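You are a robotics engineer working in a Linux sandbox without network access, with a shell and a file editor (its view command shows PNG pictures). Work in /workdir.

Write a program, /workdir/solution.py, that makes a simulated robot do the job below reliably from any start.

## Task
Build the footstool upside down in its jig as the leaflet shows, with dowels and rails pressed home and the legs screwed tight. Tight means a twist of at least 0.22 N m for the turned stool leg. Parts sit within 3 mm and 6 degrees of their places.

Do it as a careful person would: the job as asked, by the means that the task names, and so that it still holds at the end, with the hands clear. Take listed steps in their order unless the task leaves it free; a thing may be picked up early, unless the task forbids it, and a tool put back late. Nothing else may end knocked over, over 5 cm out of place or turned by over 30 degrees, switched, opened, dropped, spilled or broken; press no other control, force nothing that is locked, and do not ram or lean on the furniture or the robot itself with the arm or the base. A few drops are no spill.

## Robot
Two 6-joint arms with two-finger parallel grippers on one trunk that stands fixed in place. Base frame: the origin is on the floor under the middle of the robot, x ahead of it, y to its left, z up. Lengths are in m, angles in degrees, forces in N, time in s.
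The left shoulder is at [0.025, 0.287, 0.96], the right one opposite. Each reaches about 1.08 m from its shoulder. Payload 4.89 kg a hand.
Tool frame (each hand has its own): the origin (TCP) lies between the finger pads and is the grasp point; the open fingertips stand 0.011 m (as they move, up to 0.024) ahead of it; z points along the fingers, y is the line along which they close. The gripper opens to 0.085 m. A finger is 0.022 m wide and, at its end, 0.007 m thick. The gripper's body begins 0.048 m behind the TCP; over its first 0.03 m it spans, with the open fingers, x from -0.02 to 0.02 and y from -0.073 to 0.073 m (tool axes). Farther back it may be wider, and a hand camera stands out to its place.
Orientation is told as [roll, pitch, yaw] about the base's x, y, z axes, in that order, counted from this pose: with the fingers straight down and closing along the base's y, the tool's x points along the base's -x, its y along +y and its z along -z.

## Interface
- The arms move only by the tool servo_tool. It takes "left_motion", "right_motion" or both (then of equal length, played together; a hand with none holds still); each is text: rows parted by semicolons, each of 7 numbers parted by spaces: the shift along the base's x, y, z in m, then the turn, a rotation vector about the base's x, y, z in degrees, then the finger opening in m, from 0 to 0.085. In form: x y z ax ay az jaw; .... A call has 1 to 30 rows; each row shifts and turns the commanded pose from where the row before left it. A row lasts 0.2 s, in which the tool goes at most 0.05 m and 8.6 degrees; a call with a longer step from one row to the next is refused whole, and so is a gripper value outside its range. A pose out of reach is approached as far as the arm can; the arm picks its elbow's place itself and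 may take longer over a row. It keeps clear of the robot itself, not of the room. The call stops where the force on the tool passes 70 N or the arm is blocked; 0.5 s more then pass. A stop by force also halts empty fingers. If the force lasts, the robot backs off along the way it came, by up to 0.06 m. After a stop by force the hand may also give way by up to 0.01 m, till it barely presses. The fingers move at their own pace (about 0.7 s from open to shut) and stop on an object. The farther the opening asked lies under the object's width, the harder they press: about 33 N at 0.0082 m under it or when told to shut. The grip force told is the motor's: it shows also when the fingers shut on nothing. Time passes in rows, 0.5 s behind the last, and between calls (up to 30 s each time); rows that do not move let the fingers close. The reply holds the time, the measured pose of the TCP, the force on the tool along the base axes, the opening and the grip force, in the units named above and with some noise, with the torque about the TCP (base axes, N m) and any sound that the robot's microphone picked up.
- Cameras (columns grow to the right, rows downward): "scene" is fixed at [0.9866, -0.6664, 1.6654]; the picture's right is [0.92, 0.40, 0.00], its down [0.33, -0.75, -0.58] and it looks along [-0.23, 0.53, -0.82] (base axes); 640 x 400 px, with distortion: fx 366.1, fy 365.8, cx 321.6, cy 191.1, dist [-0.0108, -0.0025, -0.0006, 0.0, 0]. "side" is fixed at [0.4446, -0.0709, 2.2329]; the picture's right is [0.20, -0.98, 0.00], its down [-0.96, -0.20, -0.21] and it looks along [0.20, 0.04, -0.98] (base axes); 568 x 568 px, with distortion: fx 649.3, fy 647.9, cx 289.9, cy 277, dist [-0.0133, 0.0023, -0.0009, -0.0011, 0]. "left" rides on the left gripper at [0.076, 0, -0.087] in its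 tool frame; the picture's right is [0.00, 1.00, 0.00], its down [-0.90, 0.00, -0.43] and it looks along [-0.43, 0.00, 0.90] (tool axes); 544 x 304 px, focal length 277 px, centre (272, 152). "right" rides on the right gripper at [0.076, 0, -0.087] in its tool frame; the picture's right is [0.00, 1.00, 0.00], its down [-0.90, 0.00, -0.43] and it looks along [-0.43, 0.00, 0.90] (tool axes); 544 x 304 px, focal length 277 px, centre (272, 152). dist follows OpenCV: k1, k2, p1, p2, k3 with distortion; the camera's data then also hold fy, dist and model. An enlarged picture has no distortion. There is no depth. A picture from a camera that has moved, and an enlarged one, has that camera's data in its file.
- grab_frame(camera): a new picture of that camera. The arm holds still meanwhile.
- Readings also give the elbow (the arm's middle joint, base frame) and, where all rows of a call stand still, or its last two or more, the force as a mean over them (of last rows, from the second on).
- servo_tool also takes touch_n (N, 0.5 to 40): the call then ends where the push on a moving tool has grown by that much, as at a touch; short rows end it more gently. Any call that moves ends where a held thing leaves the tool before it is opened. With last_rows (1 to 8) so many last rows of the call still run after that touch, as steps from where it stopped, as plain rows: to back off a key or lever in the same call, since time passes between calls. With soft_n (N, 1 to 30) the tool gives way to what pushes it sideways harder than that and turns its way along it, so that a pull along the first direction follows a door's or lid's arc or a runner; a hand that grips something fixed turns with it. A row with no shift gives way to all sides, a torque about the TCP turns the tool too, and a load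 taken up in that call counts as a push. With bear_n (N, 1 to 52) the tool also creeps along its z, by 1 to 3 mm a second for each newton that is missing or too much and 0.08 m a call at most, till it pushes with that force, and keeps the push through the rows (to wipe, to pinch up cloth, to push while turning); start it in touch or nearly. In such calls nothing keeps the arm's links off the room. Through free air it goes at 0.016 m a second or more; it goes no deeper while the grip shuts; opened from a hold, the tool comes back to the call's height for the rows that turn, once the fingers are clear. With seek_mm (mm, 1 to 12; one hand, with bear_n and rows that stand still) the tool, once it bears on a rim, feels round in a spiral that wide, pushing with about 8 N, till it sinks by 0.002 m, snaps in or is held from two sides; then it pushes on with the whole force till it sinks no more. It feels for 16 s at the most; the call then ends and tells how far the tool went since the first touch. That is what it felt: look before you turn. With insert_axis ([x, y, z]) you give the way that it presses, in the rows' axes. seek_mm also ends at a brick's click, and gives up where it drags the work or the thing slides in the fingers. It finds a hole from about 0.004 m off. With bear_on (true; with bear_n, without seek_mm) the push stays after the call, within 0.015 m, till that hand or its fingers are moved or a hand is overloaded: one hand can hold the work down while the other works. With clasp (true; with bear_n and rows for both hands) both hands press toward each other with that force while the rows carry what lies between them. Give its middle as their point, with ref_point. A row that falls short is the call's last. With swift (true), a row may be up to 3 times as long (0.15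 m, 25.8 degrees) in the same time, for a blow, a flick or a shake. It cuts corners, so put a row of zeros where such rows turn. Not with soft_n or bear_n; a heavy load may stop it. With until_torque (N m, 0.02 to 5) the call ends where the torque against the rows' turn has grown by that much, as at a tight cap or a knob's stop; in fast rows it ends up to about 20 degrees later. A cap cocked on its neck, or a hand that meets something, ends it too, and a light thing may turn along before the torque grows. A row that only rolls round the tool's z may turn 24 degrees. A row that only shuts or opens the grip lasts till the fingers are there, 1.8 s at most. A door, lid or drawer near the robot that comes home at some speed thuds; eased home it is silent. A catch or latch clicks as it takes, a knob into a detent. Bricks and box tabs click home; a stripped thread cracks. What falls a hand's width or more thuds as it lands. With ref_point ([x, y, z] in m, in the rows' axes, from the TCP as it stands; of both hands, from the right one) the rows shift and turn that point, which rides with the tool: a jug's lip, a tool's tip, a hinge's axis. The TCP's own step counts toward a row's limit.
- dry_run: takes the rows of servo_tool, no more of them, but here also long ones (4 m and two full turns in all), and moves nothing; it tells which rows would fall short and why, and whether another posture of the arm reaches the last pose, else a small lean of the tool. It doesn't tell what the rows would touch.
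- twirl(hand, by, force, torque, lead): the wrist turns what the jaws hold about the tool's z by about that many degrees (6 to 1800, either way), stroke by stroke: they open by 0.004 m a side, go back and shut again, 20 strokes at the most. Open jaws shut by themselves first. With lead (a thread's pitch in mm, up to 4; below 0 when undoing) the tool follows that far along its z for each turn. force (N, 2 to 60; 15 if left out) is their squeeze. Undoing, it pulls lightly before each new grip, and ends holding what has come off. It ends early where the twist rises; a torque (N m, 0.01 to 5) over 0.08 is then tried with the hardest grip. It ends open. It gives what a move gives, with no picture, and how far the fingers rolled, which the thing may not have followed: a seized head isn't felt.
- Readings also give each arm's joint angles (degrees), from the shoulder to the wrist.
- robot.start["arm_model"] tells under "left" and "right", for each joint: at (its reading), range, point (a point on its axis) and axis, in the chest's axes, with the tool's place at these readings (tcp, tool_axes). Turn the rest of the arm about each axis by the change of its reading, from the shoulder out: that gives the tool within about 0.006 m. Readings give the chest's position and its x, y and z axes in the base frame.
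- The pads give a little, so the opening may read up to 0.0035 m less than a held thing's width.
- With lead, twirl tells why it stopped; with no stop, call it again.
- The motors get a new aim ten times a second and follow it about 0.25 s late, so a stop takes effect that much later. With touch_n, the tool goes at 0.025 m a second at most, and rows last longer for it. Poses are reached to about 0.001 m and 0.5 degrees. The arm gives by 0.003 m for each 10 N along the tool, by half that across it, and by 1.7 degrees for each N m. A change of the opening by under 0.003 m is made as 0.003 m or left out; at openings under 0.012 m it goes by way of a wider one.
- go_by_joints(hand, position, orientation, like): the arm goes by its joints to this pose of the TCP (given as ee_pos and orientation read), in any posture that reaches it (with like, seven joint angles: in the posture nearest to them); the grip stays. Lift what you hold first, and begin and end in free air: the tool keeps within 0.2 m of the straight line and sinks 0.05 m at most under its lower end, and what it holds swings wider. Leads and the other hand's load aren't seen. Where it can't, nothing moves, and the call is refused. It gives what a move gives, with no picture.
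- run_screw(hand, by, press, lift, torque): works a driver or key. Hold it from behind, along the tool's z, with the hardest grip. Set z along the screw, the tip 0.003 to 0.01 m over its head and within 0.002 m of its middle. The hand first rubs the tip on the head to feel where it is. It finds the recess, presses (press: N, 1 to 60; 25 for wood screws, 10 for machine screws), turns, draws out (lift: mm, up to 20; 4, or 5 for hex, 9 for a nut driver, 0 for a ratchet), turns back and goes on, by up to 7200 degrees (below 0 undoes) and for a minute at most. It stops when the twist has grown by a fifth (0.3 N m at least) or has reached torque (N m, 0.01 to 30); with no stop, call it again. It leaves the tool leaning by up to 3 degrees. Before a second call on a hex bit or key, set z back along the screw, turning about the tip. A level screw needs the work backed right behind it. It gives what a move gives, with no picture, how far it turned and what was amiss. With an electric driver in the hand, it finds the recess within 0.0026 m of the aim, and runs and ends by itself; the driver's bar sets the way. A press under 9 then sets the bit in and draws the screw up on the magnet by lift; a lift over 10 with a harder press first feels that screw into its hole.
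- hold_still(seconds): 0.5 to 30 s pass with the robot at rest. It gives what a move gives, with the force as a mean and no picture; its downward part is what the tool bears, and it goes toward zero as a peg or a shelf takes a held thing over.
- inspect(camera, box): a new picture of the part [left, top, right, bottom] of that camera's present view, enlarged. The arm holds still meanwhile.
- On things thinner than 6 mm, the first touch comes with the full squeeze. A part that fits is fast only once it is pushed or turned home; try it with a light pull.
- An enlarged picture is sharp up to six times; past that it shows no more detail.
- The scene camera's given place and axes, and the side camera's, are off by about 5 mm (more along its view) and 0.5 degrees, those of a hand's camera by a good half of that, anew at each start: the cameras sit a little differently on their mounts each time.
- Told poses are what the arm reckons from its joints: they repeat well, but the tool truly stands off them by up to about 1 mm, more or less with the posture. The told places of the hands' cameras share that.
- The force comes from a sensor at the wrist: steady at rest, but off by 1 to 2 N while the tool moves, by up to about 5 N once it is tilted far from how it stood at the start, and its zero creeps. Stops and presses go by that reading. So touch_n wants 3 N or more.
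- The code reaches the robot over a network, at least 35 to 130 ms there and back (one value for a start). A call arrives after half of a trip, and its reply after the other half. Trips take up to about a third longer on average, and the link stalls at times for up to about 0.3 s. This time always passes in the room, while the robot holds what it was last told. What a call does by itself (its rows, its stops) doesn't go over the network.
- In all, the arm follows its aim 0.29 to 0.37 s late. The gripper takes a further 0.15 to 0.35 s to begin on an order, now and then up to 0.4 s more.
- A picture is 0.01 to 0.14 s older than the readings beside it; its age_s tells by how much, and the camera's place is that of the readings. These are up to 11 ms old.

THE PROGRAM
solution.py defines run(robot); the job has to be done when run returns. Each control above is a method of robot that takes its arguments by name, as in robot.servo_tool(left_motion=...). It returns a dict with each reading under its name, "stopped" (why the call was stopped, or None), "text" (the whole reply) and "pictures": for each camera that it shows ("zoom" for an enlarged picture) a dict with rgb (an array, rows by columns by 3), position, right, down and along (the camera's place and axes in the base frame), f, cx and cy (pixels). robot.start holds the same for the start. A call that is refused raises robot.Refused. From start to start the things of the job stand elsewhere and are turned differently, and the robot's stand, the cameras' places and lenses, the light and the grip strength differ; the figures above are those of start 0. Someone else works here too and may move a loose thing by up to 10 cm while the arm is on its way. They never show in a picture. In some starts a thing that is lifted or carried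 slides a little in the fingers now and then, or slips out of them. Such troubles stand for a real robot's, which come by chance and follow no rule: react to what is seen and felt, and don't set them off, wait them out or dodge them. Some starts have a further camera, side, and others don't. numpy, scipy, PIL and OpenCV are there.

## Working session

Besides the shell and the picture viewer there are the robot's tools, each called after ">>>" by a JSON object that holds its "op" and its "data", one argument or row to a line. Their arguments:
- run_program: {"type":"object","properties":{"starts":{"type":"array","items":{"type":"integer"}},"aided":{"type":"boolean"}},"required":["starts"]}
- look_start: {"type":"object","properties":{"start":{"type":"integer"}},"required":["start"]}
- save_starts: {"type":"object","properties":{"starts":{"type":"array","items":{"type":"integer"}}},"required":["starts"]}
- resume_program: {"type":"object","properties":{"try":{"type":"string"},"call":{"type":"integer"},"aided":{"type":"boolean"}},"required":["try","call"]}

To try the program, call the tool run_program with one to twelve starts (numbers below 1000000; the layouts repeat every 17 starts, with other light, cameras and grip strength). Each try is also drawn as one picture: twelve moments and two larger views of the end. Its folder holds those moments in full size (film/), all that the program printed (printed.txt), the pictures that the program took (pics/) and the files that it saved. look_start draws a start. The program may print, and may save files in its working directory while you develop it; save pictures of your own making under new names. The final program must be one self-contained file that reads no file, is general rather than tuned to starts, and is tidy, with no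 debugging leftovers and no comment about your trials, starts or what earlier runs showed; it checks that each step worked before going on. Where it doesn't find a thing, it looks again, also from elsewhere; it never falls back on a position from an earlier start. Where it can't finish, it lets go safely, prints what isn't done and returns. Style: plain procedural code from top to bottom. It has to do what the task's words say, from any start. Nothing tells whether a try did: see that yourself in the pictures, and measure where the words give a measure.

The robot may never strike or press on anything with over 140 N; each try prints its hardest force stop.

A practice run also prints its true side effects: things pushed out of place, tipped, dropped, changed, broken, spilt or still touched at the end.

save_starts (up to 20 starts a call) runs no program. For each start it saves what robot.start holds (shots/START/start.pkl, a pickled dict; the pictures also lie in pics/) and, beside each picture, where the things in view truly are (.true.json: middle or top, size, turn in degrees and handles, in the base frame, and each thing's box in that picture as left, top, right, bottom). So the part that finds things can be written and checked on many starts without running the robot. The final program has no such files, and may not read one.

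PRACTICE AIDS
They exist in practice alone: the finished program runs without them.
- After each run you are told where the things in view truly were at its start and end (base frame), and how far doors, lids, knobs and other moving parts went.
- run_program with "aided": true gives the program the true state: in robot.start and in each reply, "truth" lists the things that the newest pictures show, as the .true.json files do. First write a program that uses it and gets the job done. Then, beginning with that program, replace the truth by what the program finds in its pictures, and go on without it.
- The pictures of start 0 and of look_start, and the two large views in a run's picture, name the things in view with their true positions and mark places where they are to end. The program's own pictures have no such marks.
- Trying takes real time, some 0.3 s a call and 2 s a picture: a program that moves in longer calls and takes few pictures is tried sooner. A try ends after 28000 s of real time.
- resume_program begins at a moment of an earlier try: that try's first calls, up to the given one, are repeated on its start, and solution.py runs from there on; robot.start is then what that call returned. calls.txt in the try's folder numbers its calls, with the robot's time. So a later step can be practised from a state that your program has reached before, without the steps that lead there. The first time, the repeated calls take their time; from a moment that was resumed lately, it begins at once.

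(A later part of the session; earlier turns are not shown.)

```bash
cd /workdir; cat src/30_views.py src/40_fitting.py
```

```text
# ---------------------------------------------------------------- pictures

# Views keep their tones and slopes as whole numbers, with this many steps to one.
TONE_STEPS, SLOPE_STEPS = 127, 8000


def camera_pose(view):
    return view.correction @ view.told @ job.mount[view.hand]


def project(view, points):
    """Pixels and depths of points."""
    local = apply(inverse(camera_pose(view)), points)
    depth = np.maximum(local[..., 2], 1e-4)
    return view.focal * local[..., :2] / depth[..., None] + view.centre, depth


def sample(image, pixels):
    """The image's values at pixels; zero outside it."""
    flat = np.resize(pixels.astype(np.float32), (pixels.size // 2048 + 1, 1024, 2))
    values = cv2.remap(image, flat, None, cv2.INTER_LINEAR).reshape(-1, *image.shape[2:])
    return values[:pixels.size // 2].reshape(pixels.shape[:-1] + image.shape[2:])


def read_picture(hand, picture):
    """A view: the picture's tones, slopes and warmth of colour, and how far off the robot covers it."""
    told = np.eye(4)
    told[:3, :3] = Rotation.from_matrix(np.column_stack([picture[k] for k in ("right", "down", "along")])).as_matrix()
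    told[:3, 3] = tool_now(hand)[:3, 3] - apply(told, inverse(CAMERA)[:3, 3])
    rgb = cv2.GaussianBlur(picture["rgb"].astype(np.float32), (0, 0), 0.7)
    view = SimpleNamespace(hand=hand, told=told, correction=np.eye(4), focal=picture["f"],
                           centre=np.array([picture["cx"], picture["cy"]]) - 0.5)
    view.tones = np.uint8(TONE_STEPS * np.log(rgb / 40 + 1) + 0.5)
    level = cv2.GaussianBlur(rgb.mean(axis=2), (0, 0), 1.5)[..., None] + 40
    view.slopes = [np.int16(cv2.Sobel(rgb, cv2.CV_32F, k, 1 - k, scale=SLOPE_STEPS / 8) / level) for k in (1, 0)]
    robot = np.full(rgb.shape[:2], 9.0, dtype=np.float32)
    centres, radii = map(np.concatenate, zip(*map(robot_balls, HANDS)))
    depths = project(view, centres)[1]
    for k in np.argsort(-depths):
        if depths[k] > radii[k] + 0.012:
            rim = unit(np.cross(centres[k] - told[:3, 3], circle(12) @ told[:3, :3].T))
            outline = project(view, centres[k] + rim * (1.1 * radii[k] + 0.0015))[0]
            cv2.fillConvexPoly(robot, np.int32(np.clip(outline, -5000, 5000)), float(depths[k] - radii[k]))
    view.robot, view.seen = np.float16(robot), robot > 8
    view.warmth = np.float16(np.log((rgb[..., 0] + 4) / (rgb[..., 2] + 4)))
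    sort_colours(view)
    return view


def sort_colours(view):
    """Three masks: where the view is free of the robot, where it shows bare bench and where wood."""
    warmth = view.warmth - job.bench_warmth[view.hand]
    view.masks = 255 * np.uint8(np.dstack([view.seen, view.seen & (warmth < 0.22), view.seen & (warmth > 0.46)]))


def look(hand, target=None, radius=0.0):
    """A new view from a hand's camera; with a target, enlarged to a ball of that radius round it."""
    if target is None:
        return read_picture(hand, job.robot.grab_frame(camera=hand)["pictures"][hand])
    plain = job.plain[hand]
    size = np.array(plain["rgb"].shape[1::-1], dtype=float)
    local = apply(inverse(tool_now(hand) @ CAMERA @ job.mount[hand]), target)
    middle = plain["f"] * local[:2] / local[2] + (plain["cx"], plain["cy"])
    half = size / 2 * np.clip(plain["f"] * radius / local[2] / (size[1] / 2), 1 / 6, 1)
    middle = np.clip(middle, half, size - half)
    reply = job.robot.inspect(camera=hand, box=[*(middle - half).tolist(), *(middle + half).tolist()])
    return read_picture(hand, reply["pictures"]["zoom"])


def sweep(lanes, rows):
    """Views of the bench from above: for each lane (y) and row (the camera's x, the x looked at)."""
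    views = []
    for hand in HANDS:
        own = [y for y in lanes if (y > 0.03) == (hand == "left")]
        if own:
            make_way(hand)
        for k, (x, looked_at, aside) in enumerate(rows):
            for y in own[::1 if k % 2 else -1]:
                eyes = [np.array([x - back, y + aside, job.bench_z + 0.41]) for back in (0, 0.04, 0.08)]
                if aim_camera(hand, eyes, (looked_at, y + aside, job.bench_z)):
                    views.append(look(hand))
    return views


def look_round(point, height, hands=HANDS):
    """Views of a point from several sides."""
    views = []
    for hand in hands:
        make_way(hand)
        toward = unit((BASE[hand] - point) * (1, 1, 0))
        for yaw in (-55, 55) if len(hands) > 1 else (-110, -40, 40, 110):
            eyes = [point + apply(pose(turn=(0, 0, share * yaw)), 0.6 * rise * toward) + rise * UP
                    for rise in (height, height + 0.06, height + 0.12) for share in (1, 0.7)]
            if aim_camera(hand, eyes, point):
                views.append(look(hand))
    return views


# ---------------------------------------------------------------- fitting shapes to pictures

# How far from the outline edges are sought, round by round.
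REACHES = (0.003, 0.002, 0.001, 0.0005)


def outline(thing, eye):
    """Points and directions of those edges and contours of a thing that face the eye."""
    eye = apply(inverse(thing.pose), eye)
    points, tangents, face, other_face = thing.shape.edges.transpose(1, 0, 2)
    to_eye = unit(eye - points)
    facing = np.maximum(dot(face, to_eye), dot(other_face, to_eye)) > 0.08
    points, tangents = [points[facing]], [tangents[facing]]
    if len(thing.shape.profile):
        height, radius, outward, upward = thing.shape.profile.T[..., None]
        toward = unit(eye * (1, 1, 0))
        share = (radius - upward * (eye[2] - height) / outward) / (length(eye[:2]) + 1e-9)
        seen = np.abs(share[:, 0]) < 0.95
        for side in (1, -1):
            out = share * toward + side * np.sqrt(np.maximum(1 - share ** 2, 0)) * np.cross(UP, toward)
            points.append((radius * out + height * UP)[seen])
            tangents.append((outward * UP - upward * out)[seen])
    return apply(thing.pose, np.vstack(points)), np.vstack(tangents) @ thing.pose[:3, :3].T


def visible_outline(thing, view, things):
    """The outline that a view shows, as points and the normals of their planes of sight."""
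    eye = camera_pose(view)[:3, 3]
    points, tangents = outline(thing, eye)
    pixels, depths = project(view, points)
    normals = np.cross(unit(points - eye), tangents)
    keep = (length(normals) > 0.3) & np.all((pixels > 4) & (pixels < np.array(view.seen.shape[::-1]) - 5), axis=1)
    keep[keep] = view.robot[tuple(np.int32(pixels[keep, ::-1].T + 0.5))] > depths[keep] - 0.002
    if keep.any():
        keep[keep] = ~hidden(points[keep], eye, without(things, thing))
    return points[keep], unit(normals[keep])


def edge_matches(view, points, normals, reach):
    """Looks across each outline point for the nearest edge in the picture.

    Gives the normals in pixels per metre, the edges' offsets in pixels and how plain they are (0 to 1)."""
    pixels, depths = project(view, points)
    across = normals @ camera_pose(view)[:3, :2]
    scale = view.focal / depths / length(across)
    across = unit(across)
    width = np.clip(reach * scale, 1.0, 12)[:, None]
    steps = np.arange(-np.ceil(2 * width.max()) - 1, np.ceil(2 * width.max()) + 1.1, 0.75)
    dx, dy = (sample(slope, pixels[:, None] + steps[:, None] * across[:, None]) / SLOPE_STEPS for slope in view.slopes)
    nx, ny = across.T[..., None, None]
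    contrast, askew = length(dx * nx + dy * ny), length(dx * ny - dy * nx)
    before, at, after = contrast[:, :-2], contrast[:, 1:-1], contrast[:, 2:]
    offsets = steps[1:-1] + 0.375 * (after - before) / np.maximum(2 * at - before - after, 1e-9)
    plain = np.maximum(at - 1.5 * askew[:, 1:-1], 0) * ((at >= before) & (at > after))
    plain = plain ** 2 / (plain ** 2 + 0.025 ** 2)
    best = np.arange(len(points)), (plain * np.exp(-0.5 * (steps[1:-1] / width) ** 2)).argmax(axis=1)
    return normals * scale[:, None], np.where(plain[best] > 0, offsets[best], 0), plain[best]


def twist_rows(points, normals, frame):
    """How a shift and a turn in a frame's axes, about its origin, move outline points across their edges."""
    normals = normals @ frame[:3, :3]
    return np.hstack([normals, np.radians(np.cross(apply(inverse(frame), points), normals))])


def twist_of(frame):
    return np.concatenate([frame[:3, 3], turn_between(np.eye(4), frame)])


def robust_step(rows, offsets, weights, spread, drift, tolerance):
    """Least squares that shuns outliers; the unknowns, already off by drift, stay within about spread."""
    step = np.zeros(rows.shape[1])
    for _ in range(4):
        weighted = rows.T * weights / (1 + ((offsets - rows @ step) / tolerance) ** 2) ** 2
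        step = np.linalg.solve(weighted @ rows + np.diag(spread ** -2.0), weighted @ offsets - drift / spread ** 2)
    return step


def best_motion(group, views, things, spread, reaches, frame):
    """The motion that puts a rigid group of things on its edges in the views.

    The spread is how far it may go along and about the frame's axes. The score tells how much of the
    outline is then seen, and the firmness the same for the direction of motion that is shown worst."""
    spread, moved = np.array(spread, dtype=float), np.eye(4)
    others = without(things, *group)
    for reach in reaches:
        copies = [new_thing(thing.kind, frame @ moved @ inverse(frame) @ thing.pose) for thing in group]
        found = [(points, *edge_matches(view, points, normals, reach))
                 for view in views for thing in copies if in_view(view, thing)
                 for points, normals in [visible_outline(thing, view, others + copies)] if len(points)]
        if not found:
            return SimpleNamespace(motion=np.eye(4), score=0.0, firmness=0.0, evidence=0)
        points, normals, offsets, plain = map(np.concatenate, zip(*found))
        rows = twist_rows(points, normals, frame)
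        step = robust_step(rows, offsets, plain, spread, twist_of(moved), np.maximum(2 * reach * length(normals), 1.2))
        moved = pose(step[:3], step[3:]) @ moved
    support = plain * np.exp(-((offsets - rows @ step) / (0.8 + 0.0005 * length(normals))) ** 4)
    shown, possible = ((rows.T * weights) @ rows + np.diag(spread ** -2.0) for weights in (support, 1))
    return SimpleNamespace(motion=frame @ moved @ inverse(frame), score=support.sum() / (len(points) + 15),
                           firmness=np.linalg.eigvals(np.linalg.solve(possible, shown)).real.min(),
                           evidence=len(points))


def fit(thing, views, spread, reaches=REACHES, frame=None):
    """A copy of a thing, moved onto its edges. Its score falls where bare bench shows through it."""
    frame = pose(thing.pose[:3, 3]) if frame is None else frame
    result = best_motion([thing], views, job.things, spread, reaches, frame)
    fitted = new_thing(thing.kind, result.motion @ thing.pose)
    fitted.score = result.score - 2 * bench_share(fitted, views)
    fitted.firmness, fitted.evidence = result.firmness, result.evidence
    return fitted


def in_view(view, thing):
    pixel, depth = project(view, thing.pose[:3, 3])
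    margin = view.focal * thing.shape.radius / depth
    return depth > 0.02 and np.all((pixel > -margin) & (pixel < np.array(view.seen.shape[::-1]) + margin))


def bench_share(thing, views):
    """How much of the room that a thing should fill shows bare bench in the views."""
    points = apply(thing.pose, thing.shape.core)
    seen, bench, _ = sum((sample(view.masks, project(view, points)[0]).sum(axis=0) / 255
                          for view in views if in_view(view, thing)), np.zeros(3))
    return bench / (seen + 5)


def calibrate(seat_thing, views):
    """Finds how the cameras sit on their mounts, together with the seat's pose."""
    spread = np.array([0.01, 0.01, 0.01, 0.01, 0.01, 2] + [0.005, 0.005, 0.008, 0.5, 0.5, 0.5] * 2)
    for reach in (0.006, 0.005, 0.004, 0.003, 0.002, 0.002, 0.001, 0.001, 0.0005, 0.0005):
        found = []
        for view in views:
            points, normals = visible_outline(seat_thing, view, job.things)
            if len(points):
                normals, offsets, plain = edge_matches(view, points, normals, reach)
                rows = np.zeros((len(points), 3, 6))
                rows[:, 0] = twist_rows(points, normals, seat_thing.pose)
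                rows[:, 1 + HANDS.index(view.hand)] = -twist_rows(points, normals, camera_pose(view))
                found.append((rows.reshape(-1, 18), offsets, plain, np.maximum(2 * reach * length(normals), 1.2)))
        rows, offsets, plain, tolerance = map(np.concatenate, zip(*found))
        drift = np.concatenate([np.zeros(6)] + [twist_of(job.mount[hand]) for hand in HANDS])
        seat_step, *mount_steps = (pose(*step) for step in
                                   robust_step(rows, offsets, plain, spread, drift, tolerance).reshape(3, 2, 3))
        seat_thing.pose = seat_thing.pose @ seat_step
        job.mount = {hand: job.mount[hand] @ step for hand, step in zip(HANDS, mount_steps)}
```

```bash
cd /workdir; cat src/50_finding.py src/55_stock.py
```

```text
# ---------------------------------------------------------------- finding things on the bench

# The bench is mapped in cells and layers; a map's rows run along x and its columns along y.
CELL, LAYER = 0.0015, 0.003
MAP_CORNER = np.array([0.45, -0.85])
MAP_SIZE = (620, 1180)

# How each kind may rest: its turn from upright, the turn after which it looks the same from above,
# and how far its pose may differ from that (along and about x, y and z).
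LEVEL = (0.004, 0.004, 0.0015, 0.2, 0.2, 4)
UPRIGHT = (0.004, 0.004, 0.0015, 3, 3, 4)
LOOSE = (0.005, 0.005, 0.005, 8, 8, 8)
RESTS = {
    "seat": [((0, 0, 0), 180, LEVEL)],
    "leaflet": [((0, -60, 0), 90, (0.01, 0.01, 0.01, 0.2, 4, 2))],
    "leg holder": [((0, 0, 0), 180, LEVEL)],
    "dowel holder": [((0, 0, 0), 180, LEVEL)],
    "long rail": [((0, 0, 0), 180, UPRIGHT), ((90, 0, 0), 360, LOOSE)],
    "short rail": [((0, 0, 0), 180, UPRIGHT), ((90, 0, 0), 360, LOOSE)],
    "leg": [((0, 0, 0), 1, UPRIGHT), ((0, 91, 0), 360, LOOSE), ((180, 0, 0), 1, UPRIGHT)],
    "block": [((0, 0, 0), 360, UPRIGHT), ((90, 0, 0), 180, LOOSE), ((-84.9, 35.2, 35.2), 360, LOOSE)],
    "dowel": [((0, 0, 0), 1, LOOSE), ((0, 90, 0), 180, LOOSE)],
}
SUPPORTS = (0, 0.011, 0.018, 0.024, 0.033, 0.042, 0.051, 0.06)


def cells(points):
    """The map's rows and columns at these places."""
    return np.clip(np.int32((points[..., :2] - MAP_CORNER) / CELL + 0.5), 0, np.array(MAP_SIZE) - 1)


def level_map(views, z):
    """What the views show at one height: where a thing could be, and the edges there, as doubled angles."""
    seen, bench, first, second = np.zeros((4, *MAP_SIZE), dtype=np.float32)
    for view in views:
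        camera = camera_pose(view)
        corners = (grid((0, view.seen.shape[1]), (0, view.seen.shape[0])) - view.centre) / view.focal
        rays = np.column_stack([corners, np.ones(4)]) @ camera[:3, :3].T
        reach = np.clip(rays * (camera[2, 3] - z) / np.maximum(-rays[:, 2:], 0.01), -0.6, 0.6)
        low, high = (pick(cells(camera[:3, 3] + reach), axis=0) for pick in (np.min, np.max))
        if np.all(high - low > 5):
            lens = np.array([[view.focal, 0, view.centre[0]], [0, view.focal, view.centre[1]], [0, 0, 1]])
            x, y = MAP_CORNER + low * CELL
            to_view = lens @ inverse(camera)[:3] @ np.array([[0, CELL, x], [CELL, 0, y], [0, 0, z], [0, 0, 1]])
            tones, masks = (cv2.warpPerspective(image, to_view, (high - low)[::-1].tolist(),
                                                flags=cv2.INTER_LINEAR | cv2.WARP_INVERSE_MAP)
                            for image in (view.tones, view.masks))
            dx, dy = (cv2.Sobel(tones, cv2.CV_32F, k, 1 - k, scale=1 / 8 / TONE_STEPS) for k in (0, 1))
            xx, yy, xy = (cv2.transform(product, np.ones((1, 3))) for product in (dx * dx, dy * dy, dx * dy))
            masks = [mask * np.float32(1 / 255) for mask in cv2.split(masks)[:2]]
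            weight = cv2.erode(masks[0], np.ones((5, 5))) / (xx + yy + 0.05 ** 2)
            for total, share in zip((seen, bench, first, second), (*masks, (xx - yy) * weight, 2 * xy * weight)):
                total[low[0]:high[0], low[1]:high[1]] += share
    bare = bench > 0.3 + 0.12 * seen
    return SimpleNamespace(room=(seen > 0.9) & ~bare, bare=bare,
                           edges=np.int8(np.dstack([first, second]) * (127 / (seen[..., None] + 1))))


def level_maps(views):
    """A function that gives the map of a layer, counted from the floor."""
    return functools.lru_cache(None)(lambda layer: level_map(views, layer * LAYER))


def find_bench(views):
    """Notes the bench top's colour in each camera, how far each cell lies inside it, and its front edge."""
    job.bench_warmth = {hand: np.median([np.percentile(np.float32(view.warmth[view.seen]), 20)
                                         for view in views if view.hand == hand]) for hand in HANDS}
    for view in views:
        sort_colours(view)
    bare = cv2.morphologyEx(np.uint8(level_map(views, job.bench_z).bare), cv2.MORPH_OPEN, np.ones((31, 31)))
    patches = [rim for rim in cv2.findContours(bare, cv2.RETR_EXTERNAL, cv2.CHAIN_APPROX_SIMPLE)[0]
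               if cv2.contourArea(rim) * CELL ** 2 > 0.02]
    if not patches:
        raise Trouble("the bench is not to be seen", None)
    top = cv2.fillConvexPoly(np.zeros_like(bare), np.int32(cv2.boxPoints(cv2.minAreaRect(np.vstack(patches)))), 1)
    job.inset = cv2.distanceTransform(np.pad(top, 1), cv2.DIST_L2, 5)[1:-1, 1:-1] * CELL
    job.bench_front = MAP_CORNER[0] + CELL * np.flatnonzero(top.any(axis=1))[0]


def height_map(things):
    """How high the things stand over the bench, cell by cell."""
    heights = np.zeros(MAP_SIZE, dtype=np.float32)
    for thing in sorted(things, key=top_of):
        footprint = cv2.convexHull(cells(apply(thing.pose, thing.shape.corners))[:, ::-1].copy())
        cv2.fillConvexPoly(heights, footprint, top_of(thing) - job.bench_z)
    return heights


def top_of(thing):
    return apply(thing.pose, thing.shape.corners)[:, 2].max()


def bottom_of(thing):
    return apply(thing.pose, thing.shape.corners)[:, 2].min()


def proposals(kind, rest, support, spots, free, levels, count):
    """The poses that show their outline best, at the given spots, over free cells and at the support's height."""
    turn, period, _ = rest
    thing = new_thing(kind, pose(turn=turn))
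    thing.pose[2, 3] = job.bench_z + support - bottom_of(thing)
    points, tangents = outline(thing, np.array([0.001, 0.002, 100.0]))
    keep = (points[:, 2] < job.bench_z + 0.24) & (np.abs(tangents[:, 2]) < 0.8)
    points, tangents = (part[keep][::keep.sum() // 50 + 1] for part in (points, tangents))
    z = round(np.median(points[:, 2]) / LAYER)
    layers, layer_of = np.unique(z + 2 * np.round((points[:, 2] / LAYER - z) / 2), return_inverse=True)
    core = apply(thing.pose, thing.shape.core)
    core = core[np.abs(core[:, 2] - z * LAYER) < 0.013]
    core = core[::len(core) // 24 + 1] * (0.9, 0.9, 1)
    room, stride = levels(z).room & free, min(1 + int(thing.shape.radius / 0.06), 2)
    middle = np.zeros(3) if kind != "leaflet" else points.mean(axis=0) * (1, 1, 0)
    spots = np.argwhere((spots & (cv2.dilate(np.uint8(room), np.ones((3, 3))) > 0))[::stride, ::stride]) * stride
    places, spots = spots * CELL + MAP_CORNER, spots @ (MAP_SIZE[1], 1)
    edges = np.array([cv2.GaussianBlur(np.int16(levels(layer).edges), (0, 0), 0.6 * stride) for layer in layers])
    best, yaws = np.zeros(len(spots)), np.zeros(len(spots))

    def around(image, chosen, offsets, layer=0):
        steps = np.int32(np.round(offsets[:, :2] / CELL)) @ (MAP_SIZE[1], 1) + layer * room.size
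        return image.take(spots[chosen, None] + steps, axis=0, mode="clip")

    for yaw in np.arange(-period // 2, period // 2, min(np.degrees(1.6 * stride * CELL / thing.shape.radius), 15)):
        spin = pose(turn=(0, 0, yaw))
        fits = np.arange(len(spots))
        for probes in (core[::5], core):
            fits = fits[around(room.ravel(), fits, apply(spin, probes - middle)).mean(axis=1) > 0.7]
        x, y = unit(apply(spin, tangents)[:, :2]).T
        across = np.float32(np.column_stack([y * y - x * x, -2 * x * y]) / 127 / len(points))
        scores = np.tensordot(around(edges.reshape(-1, 2), fits, apply(spin, points - middle), layer_of), across)
        better = scores > best[fits]
        best[fits[better]], yaws[fits[better]] = scores[better], yaw
    found = []
    while len(found) < count and len(best) and best.max() > 0.1:
        k = best.argmax()
        found.append((best[k], pose((*places[k], 0), (0, 0, yaws[k])) @ pose(-middle) @ thing.pose))
        best[length(places - places[k]) < min(0.5 * thing.shape.radius, 0.015)] = 0
    return found


def with_fittings(thing):
    """A thing with what is fixed to it: the seat's studs and the jig's stops, or a holder's pegs."""
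    fittings = []
    if thing.kind == "seat":
        fittings += [("stud", pose((x, y, STUD_HEIGHT / 2))) for x, y in STUDS]
        fittings += [("stop", pose((x, y, -0.0125))) for x, y in grid((-0.1315, 0.1315), (-0.045, 0.045))]
        fittings += [("stop", pose((x, y, -0.0125), (0, 0, 90))) for x, y in grid((-0.05, 0.05), (-0.1615, 0.1615))]
    if thing.kind == "leg holder":
        fittings += [("peg", pose((x, 0, 0.014))) for x in np.arange(-1.5, 2) * 0.068]
    thing.fittings = [new_thing(kind, thing.pose @ place) for kind, place in fittings]
    return [thing] + thing.fittings


def overlaps(thing, things):
    """Whether a thing reaches well into one of the others. Pins do not count, as they fit into bores."""
    def inside(a, b):
        return np.mean(distance(a, apply(b.pose, b.shape.core)) < -0.001) > 0.08

    pins = ("peg",) if thing.kind == "dowel" else ("peg", "dowel") if "rail" in thing.kind else ("peg", "stud")
    return any(inside(thing, other) or inside(other, thing) for other in things if other.kind not in pins
               and length(other.pose[:3, 3] - thing.pose[:3, 3]) < other.shape.radius + thing.shape.radius)


def candidates(kind, rests, supports, askew, views, levels, area, count):
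    """Things of a kind, resting in one of these ways at one of these heights, fitted to the views. One that lies
    askew may be propped up by anything within its reach."""
    heights = height_map([thing for thing in job.things if thing.kind != "leg" or is_upright(thing)])
    within_reach = cv2.dilate(heights, np.ones((int(1.5 * SHAPES[kind].radius / CELL) | 1,) * 2))
    things = []
    for rest in rests:
        props = within_reach if askew or kind == "leg" and rest[2] is LOOSE else heights
        found = []
        for support in supports if kind in PARTS else (0,):
            free = heights < support + 0.004
            spots = area & free & (props > support - 0.004) & (job.inset > (0.06 if kind == "leaflet" else 0))
            if spots.any():
                found += proposals(kind, rest, support, spots, free | askew, levels, count)
        found.sort(key=lambda pair: -pair[0])
        things += [settle(kind, frame, LOOSE if askew else rest[2], views) for _, frame in found[:(2 + askew) * count]]
    things.sort(key=lambda thing: -thing.score)
    for share in (1, 0.6, 0.3) if askew else ():
        things = sorted((jolt(thing, views) for thing in things[:int(2 * share * count)]), key=lambda thing: -thing.score)
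    return things


def jolt(thing, views):
    """The best fit that is met by jolting a thing's pose at random, again and again."""
    half = thing.shape.corners.max(axis=0)
    swing = np.minimum(np.degrees(0.012 / length(half * (1 - np.eye(3)))), 25)
    for _ in range(12):
        frame = thing.pose @ pose(job.chance.normal(0, 0.002 + 0.12 * half), job.chance.normal(0, swing))
        thing = max(thing, settle(thing.kind, frame, LOOSE, views), key=lambda thing: thing.score)
    return thing


def turn_holes_right(rail_thing, views):
    """Turns the model of a rail over if its holes show on the other side."""
    both = [fit(new_thing(rail_thing.kind, rail_thing.pose @ pose(turn=(roll, 0, 0))), views, LOOSE, REACHES[2:])
            for roll in (0, 180)]
    if (both[1].score - 0.3) * both[1].evidence > (both[0].score - 0.3) * both[0].evidence + 12:
        rail_thing.pose = both[1].pose


def is_upright(thing):
    return abs(thing.pose[2, 2]) > 0.99


def settle(kind, frame, spread, views):
    """A thing fitted from a rough pose. One that has sunk into the bench or into another thing loses score."""
    thing = fit(new_thing(kind, frame), views, spread, (max(0.04 * SHAPES[kind].radius, 0.003), 0.003, 0.0015, 0.0005))
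    thing.score -= overlaps(thing, job.things) + (kind in PARTS) * 50 * max(job.bench_z - bottom_of(thing) - 0.002, 0)
    return thing


def missing(kind):
    return PARTS.get(kind, 1) - sum(thing.kind == kind for thing in job.things)


def identify(views, area, thorough):
    """Adds the things that the model of the bench lacks, the plainest first."""
    levels = level_maps(views)
    for least_score, rests, supports, askew in ((0.56, 1, SUPPORTS[:1], False), (0.56, 3, SUPPORTS, False),
                                                (0.44 if thorough else 0.52, 3, SUPPORTS, True)):
        for kind in filter(missing, PARTS if askew else RESTS):
            for thing in candidates(kind, RESTS[kind][:rests], supports, askew, views, levels, area, missing(kind) + 3):
                plain = thing.score > least_score and thing.evidence > 50
                if missing(kind) and plain and not overlaps(thing, job.things):
                    job.things += with_fittings(thing)


# ---------------------------------------------------------------- keeping the model of the bench true

LANES = (-0.48, -0.27, -0.06, 0.2, 0.48)
ROWS = ((0.52, 0.74, -0.04), (0.76, 0.74, 0.06), (0.74, 0.96, -0.06), (0.97, 0.96, 0.04))
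OTHER_LANES = (-0.64, -0.38, -0.16, 0.08, 0.34, 0.64)
OTHER_ROWS = ((0.45, 0.66, 0.04), (0.88, 0.74, -0.04), (0.84, 1.08, 0.04))


def relocate(group, motion):
    for thing in group:
        thing.pose = motion @ thing.pose


def steady(part):
    """Takes the noise out of the pose of a part that stands or lies level on the bench or the seat."""
    axis = part.pose[:3, 2]
    level_axis = np.sign(axis[2]) * UP if abs(axis[2]) > 0.7 else unit(axis * (1, 1, 0))
    level = turned(part.pose, np.degrees(np.cross(axis, level_axis)), part.pose[:3, 3])
    if length(apply(level, part.shape.corners) - apply(part.pose, part.shape.corners)).max() < 0.0022:
        part.pose = level
    for ground in (job.bench_z, job.bench_z + SEAT_THICKNESS):
        if abs(bottom_of(part) - ground) < 0.002:
            part.pose = shifted(part.pose, (ground - bottom_of(part)) * UP)


def follow_seat(views):
    """Moves the model of the stool to where the views show it, as the seat has some play in the jig."""
    relocate(stool(), pose((job.bench_z + SEAT_THICKNESS - job.seat.pose[2, 3]) * UP))
    spread = (0.002, 0.002, 0.0003, 1e-4, 1e-4, 0.4)
    relocate(stool(), best_motion(stool(), views, job.things, spread, REACHES, job.seat.pose).motion)


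def height_in(place, views, part=None):
    """How high over its place the views show a part that is engaged there; None if they show none."""
    goal, found = job.seat.pose @ place.local, []
    probe = part or new_thing(place.kind, goal)
    believed = probe.pose
    for height in np.arange(0.001, HANDLING[place.kind].engaged + 0.004, 0.004):
        probe.pose = shifted(goal, height * UP)
        found.append(fit(probe, views, (0.0005, 0.0005, 0.003, 0.15, 0.15, 0.5), REACHES[1:]))
    probe.pose = believed
    best = max(found, key=lambda thing: thing.score + 0.3 * thing.firmness)
    offsets = apply(best.pose, best.shape.corners) - apply(goal, best.shape.corners)
    lowest = best.shape.corners[:, 2] < best.shape.corners[:, 2].min() + 0.002
    plain = best.score * (1 + 12 / (best.evidence + 3)) > (0.36 if place.kind == "dowel" else 0.52)
    if not plain or length(offsets[lowest, :2].mean(axis=0)) > 0.003 or not is_upright(best):
        return None
    return offsets[:, 2].mean() + np.ptp(offsets[:, 2]) / 4


def take_stock(views, area, thorough):
    """Brings the model up to date with new views: what is still there, what has gone and what is new."""
    follow_seat(views)
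    for thing in loose(*RESTS):
        found = fit(thing, views, UPRIGHT if thing.kind in PARTS else LEVEL)
        if found.score < (0.42 if found.evidence > 100 else -0.2):
            job.things = without(job.things, thing, *thing.fittings)
        elif found.evidence > 100:
            relocate([thing] + thing.fittings, found.pose @ inverse(thing.pose))
    for place in open_places():
        goal = job.seat.pose @ place.local
        if sum(in_view(view, new_thing(place.kind, goal)) for view in views) >= 3:
            job.things, place.part = without(job.things, place.part), None
            height = height_in(place, views) if missing(place.kind) else None
            if height is not None:
                place.part = new_thing(place.kind, shifted(goal, height * UP))
                job.things.append(place.part)
    identify(views, area, thorough)
    for part in loose():
        if "rail" in part.kind:
            turn_holes_right(part, views)
        steady(part)
    job.just_looked = True


def open_places():
    """The places that are still to be done in the leaflet's present step."""
    to_do = [place for place in job.places if not place.done]
    return [place for place in to_do if place.kind == to_do[0].kind]


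def look_again(spot):
    """Looks round a spot, and then farther afield for as long as a part is missing."""
    spot = np.append(np.clip(spot[:2], (job.bench_front + 0.05, -0.6), (1.05, 0.6)), job.bench_z)
    lanes = sorted(LANES, key=lambda y: abs(y - spot[1]))
    near = length(grid(*map(np.arange, MAP_SIZE)) * CELL + MAP_CORNER - spot[:2]).reshape(MAP_SIZE) < 0.2
    views = look_round(spot, 0.32, [min(HANDS, key=lambda hand: length(BASE[hand] - spot))])
    take_stock(views, near, False)
    for some, rows, thorough in ((lanes[:2], ROWS, False), (lanes[2:], ROWS, True), (OTHER_LANES, OTHER_ROWS, True)):
        if any(map(missing, PARTS)):
            views += sweep(sorted(some), rows)
            take_stock(views, job.inset > 0, thorough)


def survey():
    """Finds the bench and the seat, calibrates the cameras on the seat, and finds all the other things."""
    views = []
    for lanes, rows in ((LANES, ROWS), (OTHER_LANES, OTHER_ROWS)):
        views += sweep(lanes, rows)
        find_bench(views)
        for seat_thing in candidates("seat", RESTS["seat"], (0,), False, views, level_maps(views), job.inset > 0, 1)[:1]:
            calibrate(seat_thing, views)
            job.seat = seat_thing if fit(seat_thing, views, LEVEL).score > 0.4 else None
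        if job.seat:
            break
    else:
        raise Trouble("the seat is not to be seen", None)
    job.things, job.bench_z = with_fittings(job.seat), job.seat.pose[2, 3] - SEAT_THICKNESS
    identify(views, job.inset > 0, True)
    views += look_round(job.seat.pose[:3, 3], 0.24)
    before = job.seat.pose
    calibrate(job.seat, views)
    job.seat.pose = pose(job.seat.pose[:3, 3], turn_between(np.eye(4), job.seat.pose) * UP)
    relocate(job.seat.fittings, job.seat.pose @ inverse(before))
    job.bench_z = job.seat.pose[2, 3] - SEAT_THICKNESS
    take_stock(views, job.inset > 0, True)
    if any(map(missing, PARTS)):
        take_stock(views + sweep(OTHER_LANES, OTHER_ROWS), job.inset > 0, True)


def has_changed(view, spot):
    """Whether a view shows, near a spot, bare bench in place of a part or wood in place of the bench."""
    if any(bench_share(part, [view]) > 0.35 for part in loose() if distance(part, spot) < 0.15):
        return True
    camera, wood = camera_pose(view), view.masks[::3, ::3, 2] > 0
    pixels = 3 * np.argwhere(wood)[:, ::-1]
    rays = np.column_stack([(pixels - view.centre) / view.focal, np.ones(len(pixels))]) @ camera[:3, :3].T
    points = camera[:3, 3] + rays * (camera[2, 3] - job.bench_z) / np.maximum(-rays[:, 2:], 0.01)
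    stray = np.zeros(wood.shape, dtype=np.uint8)
    stray[wood] = ((length(points - spot) < 0.15) & (job.inset[tuple(cells(points).T)] > 0.02)
                   & ~hidden(points, camera[:3, 3], job.things))
    return cv2.erode(stray, np.ones((4, 4))).sum() > 3
```

```bash
cd /workdir; cat src/60_planning.py
```

```text
# ---------------------------------------------------------------- choosing grips

JAW_ROOM = 0.008


def grip_pose(tilt, aside, below, roll, width):
    """The tool leaning toward -x, with its fingertips' middle that far along x from a point and below it."""
    return (pose((aside, 0, -below), (0, -tilt, 0)) @ pose(turn=(0, 0, roll)) @ FINGERS_DOWN
            @ pose((0, 0, -fingertip(width))))


def make_grips(top, width, ways, leans=(0,), for_fitting=True):
    """Grips from a frame on a part's top, closing along its y, for ways of (cost, tilt, aside, below) in mm.

    With a lean, the tool takes the part that much askew, and the part turns toward the pads as they shut."""
    grips = []
    for cost, tilt, aside, below in ways:
        pads = top @ pose((aside / 1000, 0, -below / 2000))
        for roll, lean in grid((0, 180), leans):
            grips.append(SimpleNamespace(
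                cost=cost + 0.3 * (roll == 0 and tilt > 0) + abs(lean) / 4, width=width, for_fitting=for_fitting,
                pose=top @ grip_pose(tilt, aside / 1000, below / 1000, roll, width),
                askew=pads @ pose(turn=(lean, 0, 0)) @ inverse(pads),
                opening=width + JAW_ROOM + below / 1000 * np.sin(np.radians(abs(lean)))))
    return grips


def dowel_grips():
    """Grips that put enough of the pads on a dowel. The deep ones, and those end to end, only serve to shift it."""
    ways = []
    for tilt, aside, below in grid((0, 15, 30, 45, 60), (-8, -4.5, -2, 0, 3, 6, 8), (4, 7, 10, 13)):
        axis = np.column_stack([np.zeros((60, 2)), -np.arange(60) / 2000])
        across, _, ahead = apply(inverse(grip_pose(tilt, aside / 1000, below / 1000, 0, 0.01)), axis).T
        covered = np.sum((np.abs(across) < 0.011) & (ahead < fingertip(0.01))) / 2
        if covered > 5.5 and (abs(aside) < 8 or tilt < 20):
            ways.append((tilt / 22 + abs(aside) / 8 + (abs(aside) > 7) + 0.3 * max(12 - covered, 0), tilt, aside, below))
    deep = [(4 + below / 30, tilt, 3.3 - 11 * np.cos(np.radians(tilt)), below)
            for tilt, below in [*grid((45, 60, 90), (15, 22, 28)), (90, 34)]]
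    endwise = [(6 + abs(aside) / 8, 0, aside, below) for aside, below in grid((0, 7.5, -7.5), (8.5, 7))]
    return (make_grips(pose(0.015 * UP), 0.01, ways) + make_grips(pose(0.015 * UP), 0.01, deep, for_fitting=False)
            + make_grips(pose(turn=(90, 0, 0)) @ pose(0.005 * UP), 0.03, endwise, for_fitting=False))


def rail_grips(size):
    """Grips from the rail's top and, to stand one on end that has fallen over, from its other faces."""
    places = (0, -25, 25, -50, *(size / 2 - 20) * np.array([1, -1]))
    ways = [(tilt / 20 + abs(aside) / 25 + 2 * (below < 10), tilt, aside, below)
            for tilt, aside, below in grid((0, 15, 30, 45), places, (18, 8))]
    grips = make_grips(pose(RAIL_HEIGHT / 2 * UP), 0.02, ways, (0, 12, -12, 20, -20))
    ways = [(3 + abs(tilt - 40) / 20 + abs(aside) / 25, tilt, aside, 18 - 11 * np.sin(np.radians(tilt)))
            for tilt, aside in grid((0, 15, 30, 45), places)]
    for turn, depth, width in ((90, 0.02, RAIL_HEIGHT), (-90, 0.02, RAIL_HEIGHT), (180, RAIL_HEIGHT, 0.02)):
        grips += make_grips(pose(turn=(turn, 0, 0)) @ pose(depth / 2 * UP), width, ways, (0, 15, -15), False)
    return grips


def block_grips():
    """Grips across the block's parallel sides; to fetch it nearer, across a slanted side and a corner; and to tip
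    one over that stands on a side, across its flat faces."""
    ways = [(0, 0, 0, 12), (0.7, 15, 0, 12), (1.5, 30, 0, 11), (2.5, 45, 0, 10), (2, 0, 0, 7), (4, 60, 0, 12)]
    slanted = [(2 + tilt / 20, tilt, 12 - 11 * np.cos(np.radians(tilt)), 17) for tilt in (0, 15, 30, 45, 55, 65)]
    grips = []
    for side in (0, 180):
        top = pose((0, 0.0033, BLOCK_HEIGHT / 2), (0, 0, side))
        grips += make_grips(top, 0.035, ways) + make_grips(top, 0.035, ways, (12, -12), for_fitting=False)
        for mirror in (1, -1):
            top = pose((-0.0175 * mirror, 0.0033, BLOCK_HEIGHT / 2), (0, 0, side - 45 * mirror))
            grips += make_grips(top, 0.06, slanted, (0, 8, -8), for_fitting=False)
    ways = [(4 + (below < 0), tilt, 0, below) for tilt, below in grid(range(0, 181, 15), (3, -6))]
    return grips + make_grips(pose(turn=(-90, 0, 0)), BLOCK_HEIGHT, ways, (0, 18, -18), for_fitting=False)


def leg_grips():
    """Grips on the leg's foot and, for one that is lying, all along it."""
    ways = [(0, 0, 0, 30), (0.6, 15, 0, 30), (1.3, 30, 0, 24), (2.2, 45, 4, 22), (2.6, 60, 6, 60), (2.6, 75, 8, 70),
            (3, 90, 10, 70), (3.5, 90, 5, 70), (4, 60, 6, 18), (4.5, 90, 8, 12), (3.5, 75, 6, 40), (4.5, 90, 4, 40)]
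    others = [(4, 115, 6, 80), (5, 135, 4, 80), (5, 90, 6, 105), (6, 90, 6, 138), (6, 115, 4, 135), (6, 90, 3, 15)]
    top = pose(LEG_LENGTH / 2 * UP)
    return make_grips(top, 0.032, ways) + make_grips(top, 0.032, others, for_fitting=False)


def handling(kind, places, spins, grips, other_rest, meets, engaged, touch):
    """How a kind of part is fitted. Its places are in the seat's frame, and spins turn it into a pose that is
    just the same. Where it cannot be stood upright, it is put down in its other rest. It meets its mate, and
    may be let go, at these heights; touch is the push to lower it by."""
    def is_clear(grip):
        balls = gripper_balls(grip.width + JAW_ROOM)
        return np.min(distance(new_thing(kind, inverse(grip.pose)), balls[:, :3]) - balls[:, 3]) > 0.001

    return SimpleNamespace(places=places, spins=np.array(spins), other_rest=pose(turn=other_rest), meets=meets,
                           grips=sorted(filter(is_clear, grips), key=lambda grip: grip.cost),
                           engaged=engaged, touch=touch)


ROUND = [pose(turn=(0, 0, yaw)) for yaw in range(0, 360, 15)]
OVER = pose(turn=(0, 180, 0))
HANDLING = {kind: handling(kind, *rules) for kind, rules in {
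    "dowel": ([pose((x, y, DOWEL_HEIGHT - 0.015)) for x, y in HOLES],
              ROUND + [spin @ OVER for spin in ROUND], dowel_grips(), (0, 90, 0), 0.0125, 0.007, 7),
    "long rail": ([pose((x, 0, RAIL_HEIGHT / 2), (0, 0, 90)) for x in (0.10, -0.10)],
                  ROUND[::12], rail_grips(280), (0, 90, 0), DOWEL_HEIGHT, 0.012, 12),
    "short rail": ([pose((0, y, RAIL_HEIGHT / 2)) for y in (0.13, -0.13)],
                   ROUND[::12], rail_grips(179), (0, 90, 0), RAIL_HEIGHT, 0.012, 12),
    "block": ([pose((x, y, BLOCK_HEIGHT / 2), (0, 0, np.degrees(np.arctan2(-np.sign(x), np.sign(y)))))
               for x, y in STUDS], [np.eye(4), OVER], block_grips(), (13.7, -37.6, 0), STUD_HEIGHT, 0.024, 8),
    "leg": ([pose((x, y, BLOCK_HEIGHT + LEG_LENGTH / 2)) for x, y in STUDS],
            ROUND, leg_grips(), (0, 91, 0), STUD_HEIGHT - BLOCK_HEIGHT, 0.008, 8),
}.items()}


def stances(hand, ways, opening, things):
    """Ways are rows of stacks of tool poses. For each column: the joints at its first pose, and what it
    costs to go through all its poses, which is infinite where one is out of reach or not clear."""
    joints, reached = solve_arm(hand, np.array(ways))
    bend, roll = np.degrees(joints[..., 2].min(axis=0)), np.degrees(joints[..., 5])
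    able = reached.all(axis=0) & (bend > 11) & (np.abs(roll).max(axis=0) < 165) & (np.ptp(roll, axis=0) < 60)
    gaps = np.full(len(able), 0.03)
    for row in joints:
        if able.any():
            gaps[able] = np.minimum(gaps[able], arm_clearance(hand, row[able], opening, things, other_arm=False))
            able &= gaps > 0.0008
    cost = 500 * np.maximum(0.006 - gaps, 0) + 30 * (0.03 - gaps) + np.maximum(35 - bend, 0) / 15
    return joints[0], np.where(able, cost + 0.5 * np.abs(joints[0, :, 4] - np.pi / 2), np.inf)


def way_in(hand, tools):
    """The poses by which a hand comes to a grip, backward from there; in the last one it stands off to look."""
    inward = unit((BASE[hand] - tools[..., :3, 3]) * (1, 1, 0))
    return [shifted(backed(tools, back), aside * inward)
            for back, aside in ((0, 0), (0.012, 0), (0.03, 0), (0.055, 0.01), (0.08, 0.02))]


def pick_stances(hand, part, grip):
    """The stances for taking a part by a grip, one for each of its spins. They are kept for one step."""
    if (hand, id(grip)) not in part.stances:
        tools = part.pose @ HANDLING[part.kind].spins @ grip.askew @ grip.pose
        ways = way_in(hand, tools) + [shifted(tools, 0.02 * UP)]
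        part.stances[hand, id(grip)] = stances(hand, ways, grip.opening, without(job.things, part))
    return part.stances[hand, id(grip)]


def place_stances(hand, kind, goal, heights, grip):
    """The stances for bringing a part down through these heights over a goal, one for each of its spins."""
    ways = [shifted(goal @ HANDLING[kind].spins @ grip.pose, height * UP) for height in heights]
    return stances(hand, ways + [backed(ways[-1], by) for by in (0.02, 0.05)], grip.width + JAW_ROOM, job.things)


def lies_free(part, others):
    """Whether a part can be lifted without lifting one of the other things."""
    lifted = apply(np.array([shifted(part.pose, rise * UP) for rise in (0, 0.008, 0.016, 0.03)]), part.shape.core)
    gaps = clearance(lifted, 0.0, others)
    return gaps[1:].min() > min(gaps[0], 0) - 0.002


def plan_carry(parts, goal, heights, grips):
    """The cheapest way to take one of the parts to a goal by one of the grips, or None."""
    kind, options = parts[0].kind, []
    spins, parts = HANDLING[kind].spins, [part for part in parts if lies_free(part, without(job.things, part))]
    for grip in grips:
        if options and grip.cost + 0.8 > min(option.cost for option in options):
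            break
        for hand in HANDS:
            if not solve_arm(hand, goal @ spins @ grip.pose)[1].any():
                continue
            takeable = [part for part in parts if pick_stances(hand, part, grip)[1].min() < np.inf]
            ends, end_costs = place_stances(hand, kind, goal, heights, grip) if takeable else (None, None)
            for part in takeable:
                starts, start_costs = pick_stances(hand, part, grip)
                costs = grip.cost + start_costs[:, None] + end_costs + 0.3 * length(starts[:, None] - ends)
                costs += sum(3 if old is grip else 1.5 for old in part.tried)
                a, b = np.unravel_index(costs.argmin(), costs.shape)
                if costs[a, b] < np.inf:
                    options.append(SimpleNamespace(cost=costs[a, b], hand=hand, part=part, grip=grip,
                                                   spin=spins[a], goal=goal @ spins[b], end=ends[b]))
    for plan in sorted(options, key=lambda option: option.cost)[:4]:
        grip = plan.grip
        start = solve_arm(plan.hand, shifted(plan.part.pose @ plan.spin @ grip.askew @ grip.pose, 0.02 * UP))[0]
        if find_path(plan.hand, start, plan.end, grip.width, without(job.things, plan.part),
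                     load_of(plan.part, grip.pose), other_arm=False):
            return plan
    return None


def has_room(kind, frame, things):
    return clearance(apply(frame, SHAPES[kind].core)[None], 0.0, things)[0] > 0.01


def plan_fitting(parts, place):
    """The cheapest way to take one of the parts straight to its place, or None."""
    rules, goal = HANDLING[place.kind], job.seat.pose @ place.local
    heights = (rules.meets + 0.025, rules.meets + 0.012, rules.meets, rules.engaged - 0.002)
    grips = [grip for grip in rules.grips if grip.for_fitting]
    return plan_carry(parts, goal, heights, grips) if has_room(place.kind, goal, loose()) else None


def resting(kind, point, upright):
    """The poses in which a part can be put down on a point: upright, or else lying, on end or about to tip over."""
    turns = ROUND[:1] if upright and len(SHAPES[kind].profile) else ROUND[::2]
    turns = turns if upright else turns @ HANDLING[kind].other_rest
    frames = [shifted(turn, point - bottom_of(new_thing(kind, turn)) * UP) for turn in turns]
    return [frame for frame in frames if has_room(kind, frame, without(job.things, job.seat))
            and job.inset[tuple(cells(apply(frame, SHAPES[kind].corners)).T)].min() > 0.02]


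def plan_resting(parts, frame):
    """The cheapest way to put one of the parts down in a pose, or None."""
    return plan_carry(parts, frame, (0.025, 0.012, 0), HANDLING[parts[0].kind].grips)


def can_be_taken(part):
    return lies_free(part, without(job.things, part)) and any(
        pick_stances(hand, part, grip)[1].min() < np.inf for grip in HANDLING[part.kind].grips for hand in HANDS)


def holds_without(gone, test, part):
    """Whether a part would pass a test if some things were gone."""
    things = job.things
    job.things, copy = without(things, part, *gone), new_thing(part.kind, part.pose)
    passed = bool(test(copy))
    job.things = things
    return passed


def blockers(part, test):
    """A few loose parts without which a part would pass a test; none if that does not help."""
    gone = sorted(without(loose(), part), key=lambda other: -distance(other, part.pose[:3, 3]))
    if not holds_without(gone, test, part):
        return []
    for other in list(gone):
        if holds_without(without(gone, other), test, part):
            gone = without(gone, other)
    return gone


def free_points(kind, liking, count):
    """The points of the bench that are liked best among those with room for a part."""
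    room = cv2.distanceTransform(np.uint8(height_map(job.things) == 0), cv2.DIST_L2, 5) * CELL
    points = grid(np.arange(0.5, 1.1, 0.03), np.arange(-0.7, 0.7, 0.03), [job.bench_z])
    room = np.minimum(room, job.inset - 0.03)[tuple(cells(points).T)]
    far = np.min([length(points - BASE[hand]) for hand in HANDS], axis=0)
    likings = liking(points) + 2 * np.minimum(room, SHAPES[kind].radius + 0.06) - 4 * np.maximum(far - 0.8, 0)
    likings[room < min(SHAPES[kind].radius + 0.015, 0.05)], best = -np.inf, []
    while len(best) < count and likings.max() > -np.inf:
        best.append(points[likings.argmax()])
        likings[length(points - best[-1]) < 0.06] = -np.inf
    return best


def plan_regrip(parts, places):
    """A way to put one of the parts down where either hand can take it on to one of the places, or None."""
    kind = parts[0].kind
    on_seat = apply(job.seat.pose, [(0, 0, 0), (-0.03, 0, 0), (0, -0.05, 0), (0, 0.05, 0)])
    on_bench = free_points(kind, lambda points: -length(points - on_seat[1] + (0.2, 0, 0)), 8)
    rests = [(point, True) for point in (*on_seat, *on_bench)] + [(point, False) for point in on_bench if kind != "block"]
    for point, upright in rests:
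        options = []
        for frame in resting(kind, point, upright):
            plan, standing = plan_resting(parts, frame), [new_thing(kind, frame)]
            onward = plan and next(filter(None, (plan_fitting(standing, place) for place in places)), None)
            if onward:
                options.append((plan.cost + onward.cost, plan))
        if options:
            return min(options, key=lambda pair: pair[0])[1]
    return None


def plan_aside(part, keep_clear):
    """A way to put a part down well away from some things and from the arms' way to them, or None."""
    def liking(points):
        spots = [thing.pose[:3, 3] for thing in keep_clear]
        ways = np.vstack([np.linspace(spot, min(BASE.values(), key=lambda base: length(base - spot)), 12)[:5]
                          for spot in spots])
        away = np.min([distance(thing, points) for thing in keep_clear], axis=0)
        away = np.minimum(away, length(points[:, None, :2] - ways[:, :2]).min(axis=1))
        return 3 * np.minimum(away, 0.18) - 0.5 * length(points - part.pose[:3, 3])

    for upright in (True, False):
        for point in free_points(part.kind, liking, 8):
            plans = list(filter(None, (plan_resting([part], frame) for frame in resting(part.kind, point, upright))))
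            if plans:
                return min(plans, key=lambda plan: plan.cost)
    return None


def plan_push(points, part, slide=np.zeros(3)):
    """The cheapest way to push down on one of the points with shut fingertips, and slide on from it; or None."""
    options = []
    for hand in HANDS:
        for tilt, aside in ((0, 0), (0, 0.008), (15, 0.011), (30, 0.011), (45, 0.011), (52, 0.011)):
            edge = aside * np.array([np.cos(np.radians(tilt)), -np.sin(np.radians(tilt))])
            tools = np.array([pose(point) @ spin @ grip_pose(tilt, *edge, roll, 0.0)
                              for point in points for spin in ROUND for roll in (0, 180)])
            ways = [shifted(tools, by) for by in (0.025 * UP, 0.012 * UP, 0 * UP, slide / 2, slide)]
            ways += [backed(ways[0], by) for by in (0.02, 0.04)]
            joints, costs = stances(hand, ways, 0.0, without(job.things, part))
            costs += tilt / 15 + 2 * (tilt == 0 and aside > 0) + 0.5 * length(joints - joints_now(hand))
            options.append(SimpleNamespace(cost=costs.min(), hand=hand, tool=tools[costs.argmin()], slide=slide))
    best = min(options, key=lambda option: option.cost)
    return best if best.cost < np.inf else None


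def plan_drag(part):
    """A way to slide a part that cannot be gripped toward where it can be; or None. The slanting push has to bear
    inside its foot, or it tips over. A round one rolls at half the fingers' pace, and only a short way at a time."""
    others, middle, axis = without(job.things, part), part.pose[:3, 3], part.pose[:3, 2]
    core, rolls = apply(part.pose, part.shape.core), len(part.shape.profile) and abs(axis[2]) < 0.7
    if rolls:
        points = [middle + height * axis + radius * UP for height, radius, _, _ in part.shape.profile[4:-4:3]]
    else:
        points = [np.append(0.9 * point[:2] + 0.1 * middle[:2], point[2] + 0.002)
                  for point in core[core[:, 2] > top_of(part) - 0.005][::2]]
    slides = np.array([far * way for far in (0.015, 0.025, 0.04, 0.06, 0.1) for way in circle(16)])
    gaps = np.array([clearance(core + 0.002 * UP + np.linspace(0, 1, 11)[:, None, None] * slide, 0.0, others)
                     for slide in slides])
    far = np.min([length(middle + slides - BASE[hand]) for hand in HANDS], axis=0)
    across = rolls * np.outer(slides @ unit(np.cross(UP, axis)), unit(np.cross(UP, axis)))
    merits = 3 * gaps[:, -1] - 2 * np.maximum(far, 0.9) - 0.3 * length(slides) - 2 * length(across)
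    for k in [k for k in np.argsort(-merits) if gaps[k].min() > min(gaps[k, 0], 0.004) - 0.002][:16]:
        moved = new_thing(part.kind, shifted(part.pose, slides[k]))
        if job.inset[tuple(cells(moved.pose[:3, 3]))] > 0.04 and holds_without([part], can_be_taken, moved):
            slide = (slides[k] + across[k]) * 0.008 / max(length(across[k]), 0.008)
            bearings = points + np.ptp(core[:, 2]) * (not rolls) * (0.8 * unit(slide) - UP)
            safe = [points[k] for k in np.argsort(length(bearings - middle)) if distance(part, bearings[k]) < 0.001]
            push = safe and (plan_push(safe[:3], part, slide) or plan_push(safe, part, slide))
            if push:
                return push
    return None


def plan_strokes(leg, goal):
    """The hand, and the tool's poses along the longest clockwise stroke round a leg, for screwing it on."""
    options = []
    for hand in HANDS:
        for tilt, below in ((0, 0.03), (10, 0.03), (20, 0.03), (30, 0.024), (40, 0.02)):
            for roll in (0, 180):
                grip = shifted(grip_pose(tilt, 0, below, roll, 0.03), (LEG_LENGTH / 2 + 0.003) * UP)
                tools = np.array([goal @ pose(turn=(0, 0, yaw)) @ grip for yaw in range(0, -360, -8)])
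                joints, costs = stances(hand, [tools, backed(tools, 0.05)], 0.05, without(job.things, leg))
                for first in range(len(tools)):
                    run = (first + np.arange(29)) % len(tools)
                    smooth = np.append(True, np.abs(np.diff(joints[run], axis=0)).max(axis=1) < 0.5)
                    run = run[np.logical_and.accumulate(smooth & (costs[run] < 3))]
                    if len(run) > 4:
                        options.append((40 / len(run) + tilt / 30 + costs[run].max()
                                        + 0.1 * length(joints[first] - joints_now(hand)), hand, tools[run]))
    if not options:
        raise Trouble("a leg cannot be reached for turning", goal[:3, 3])
    return min(options, key=lambda option: option[0])[1:]
```

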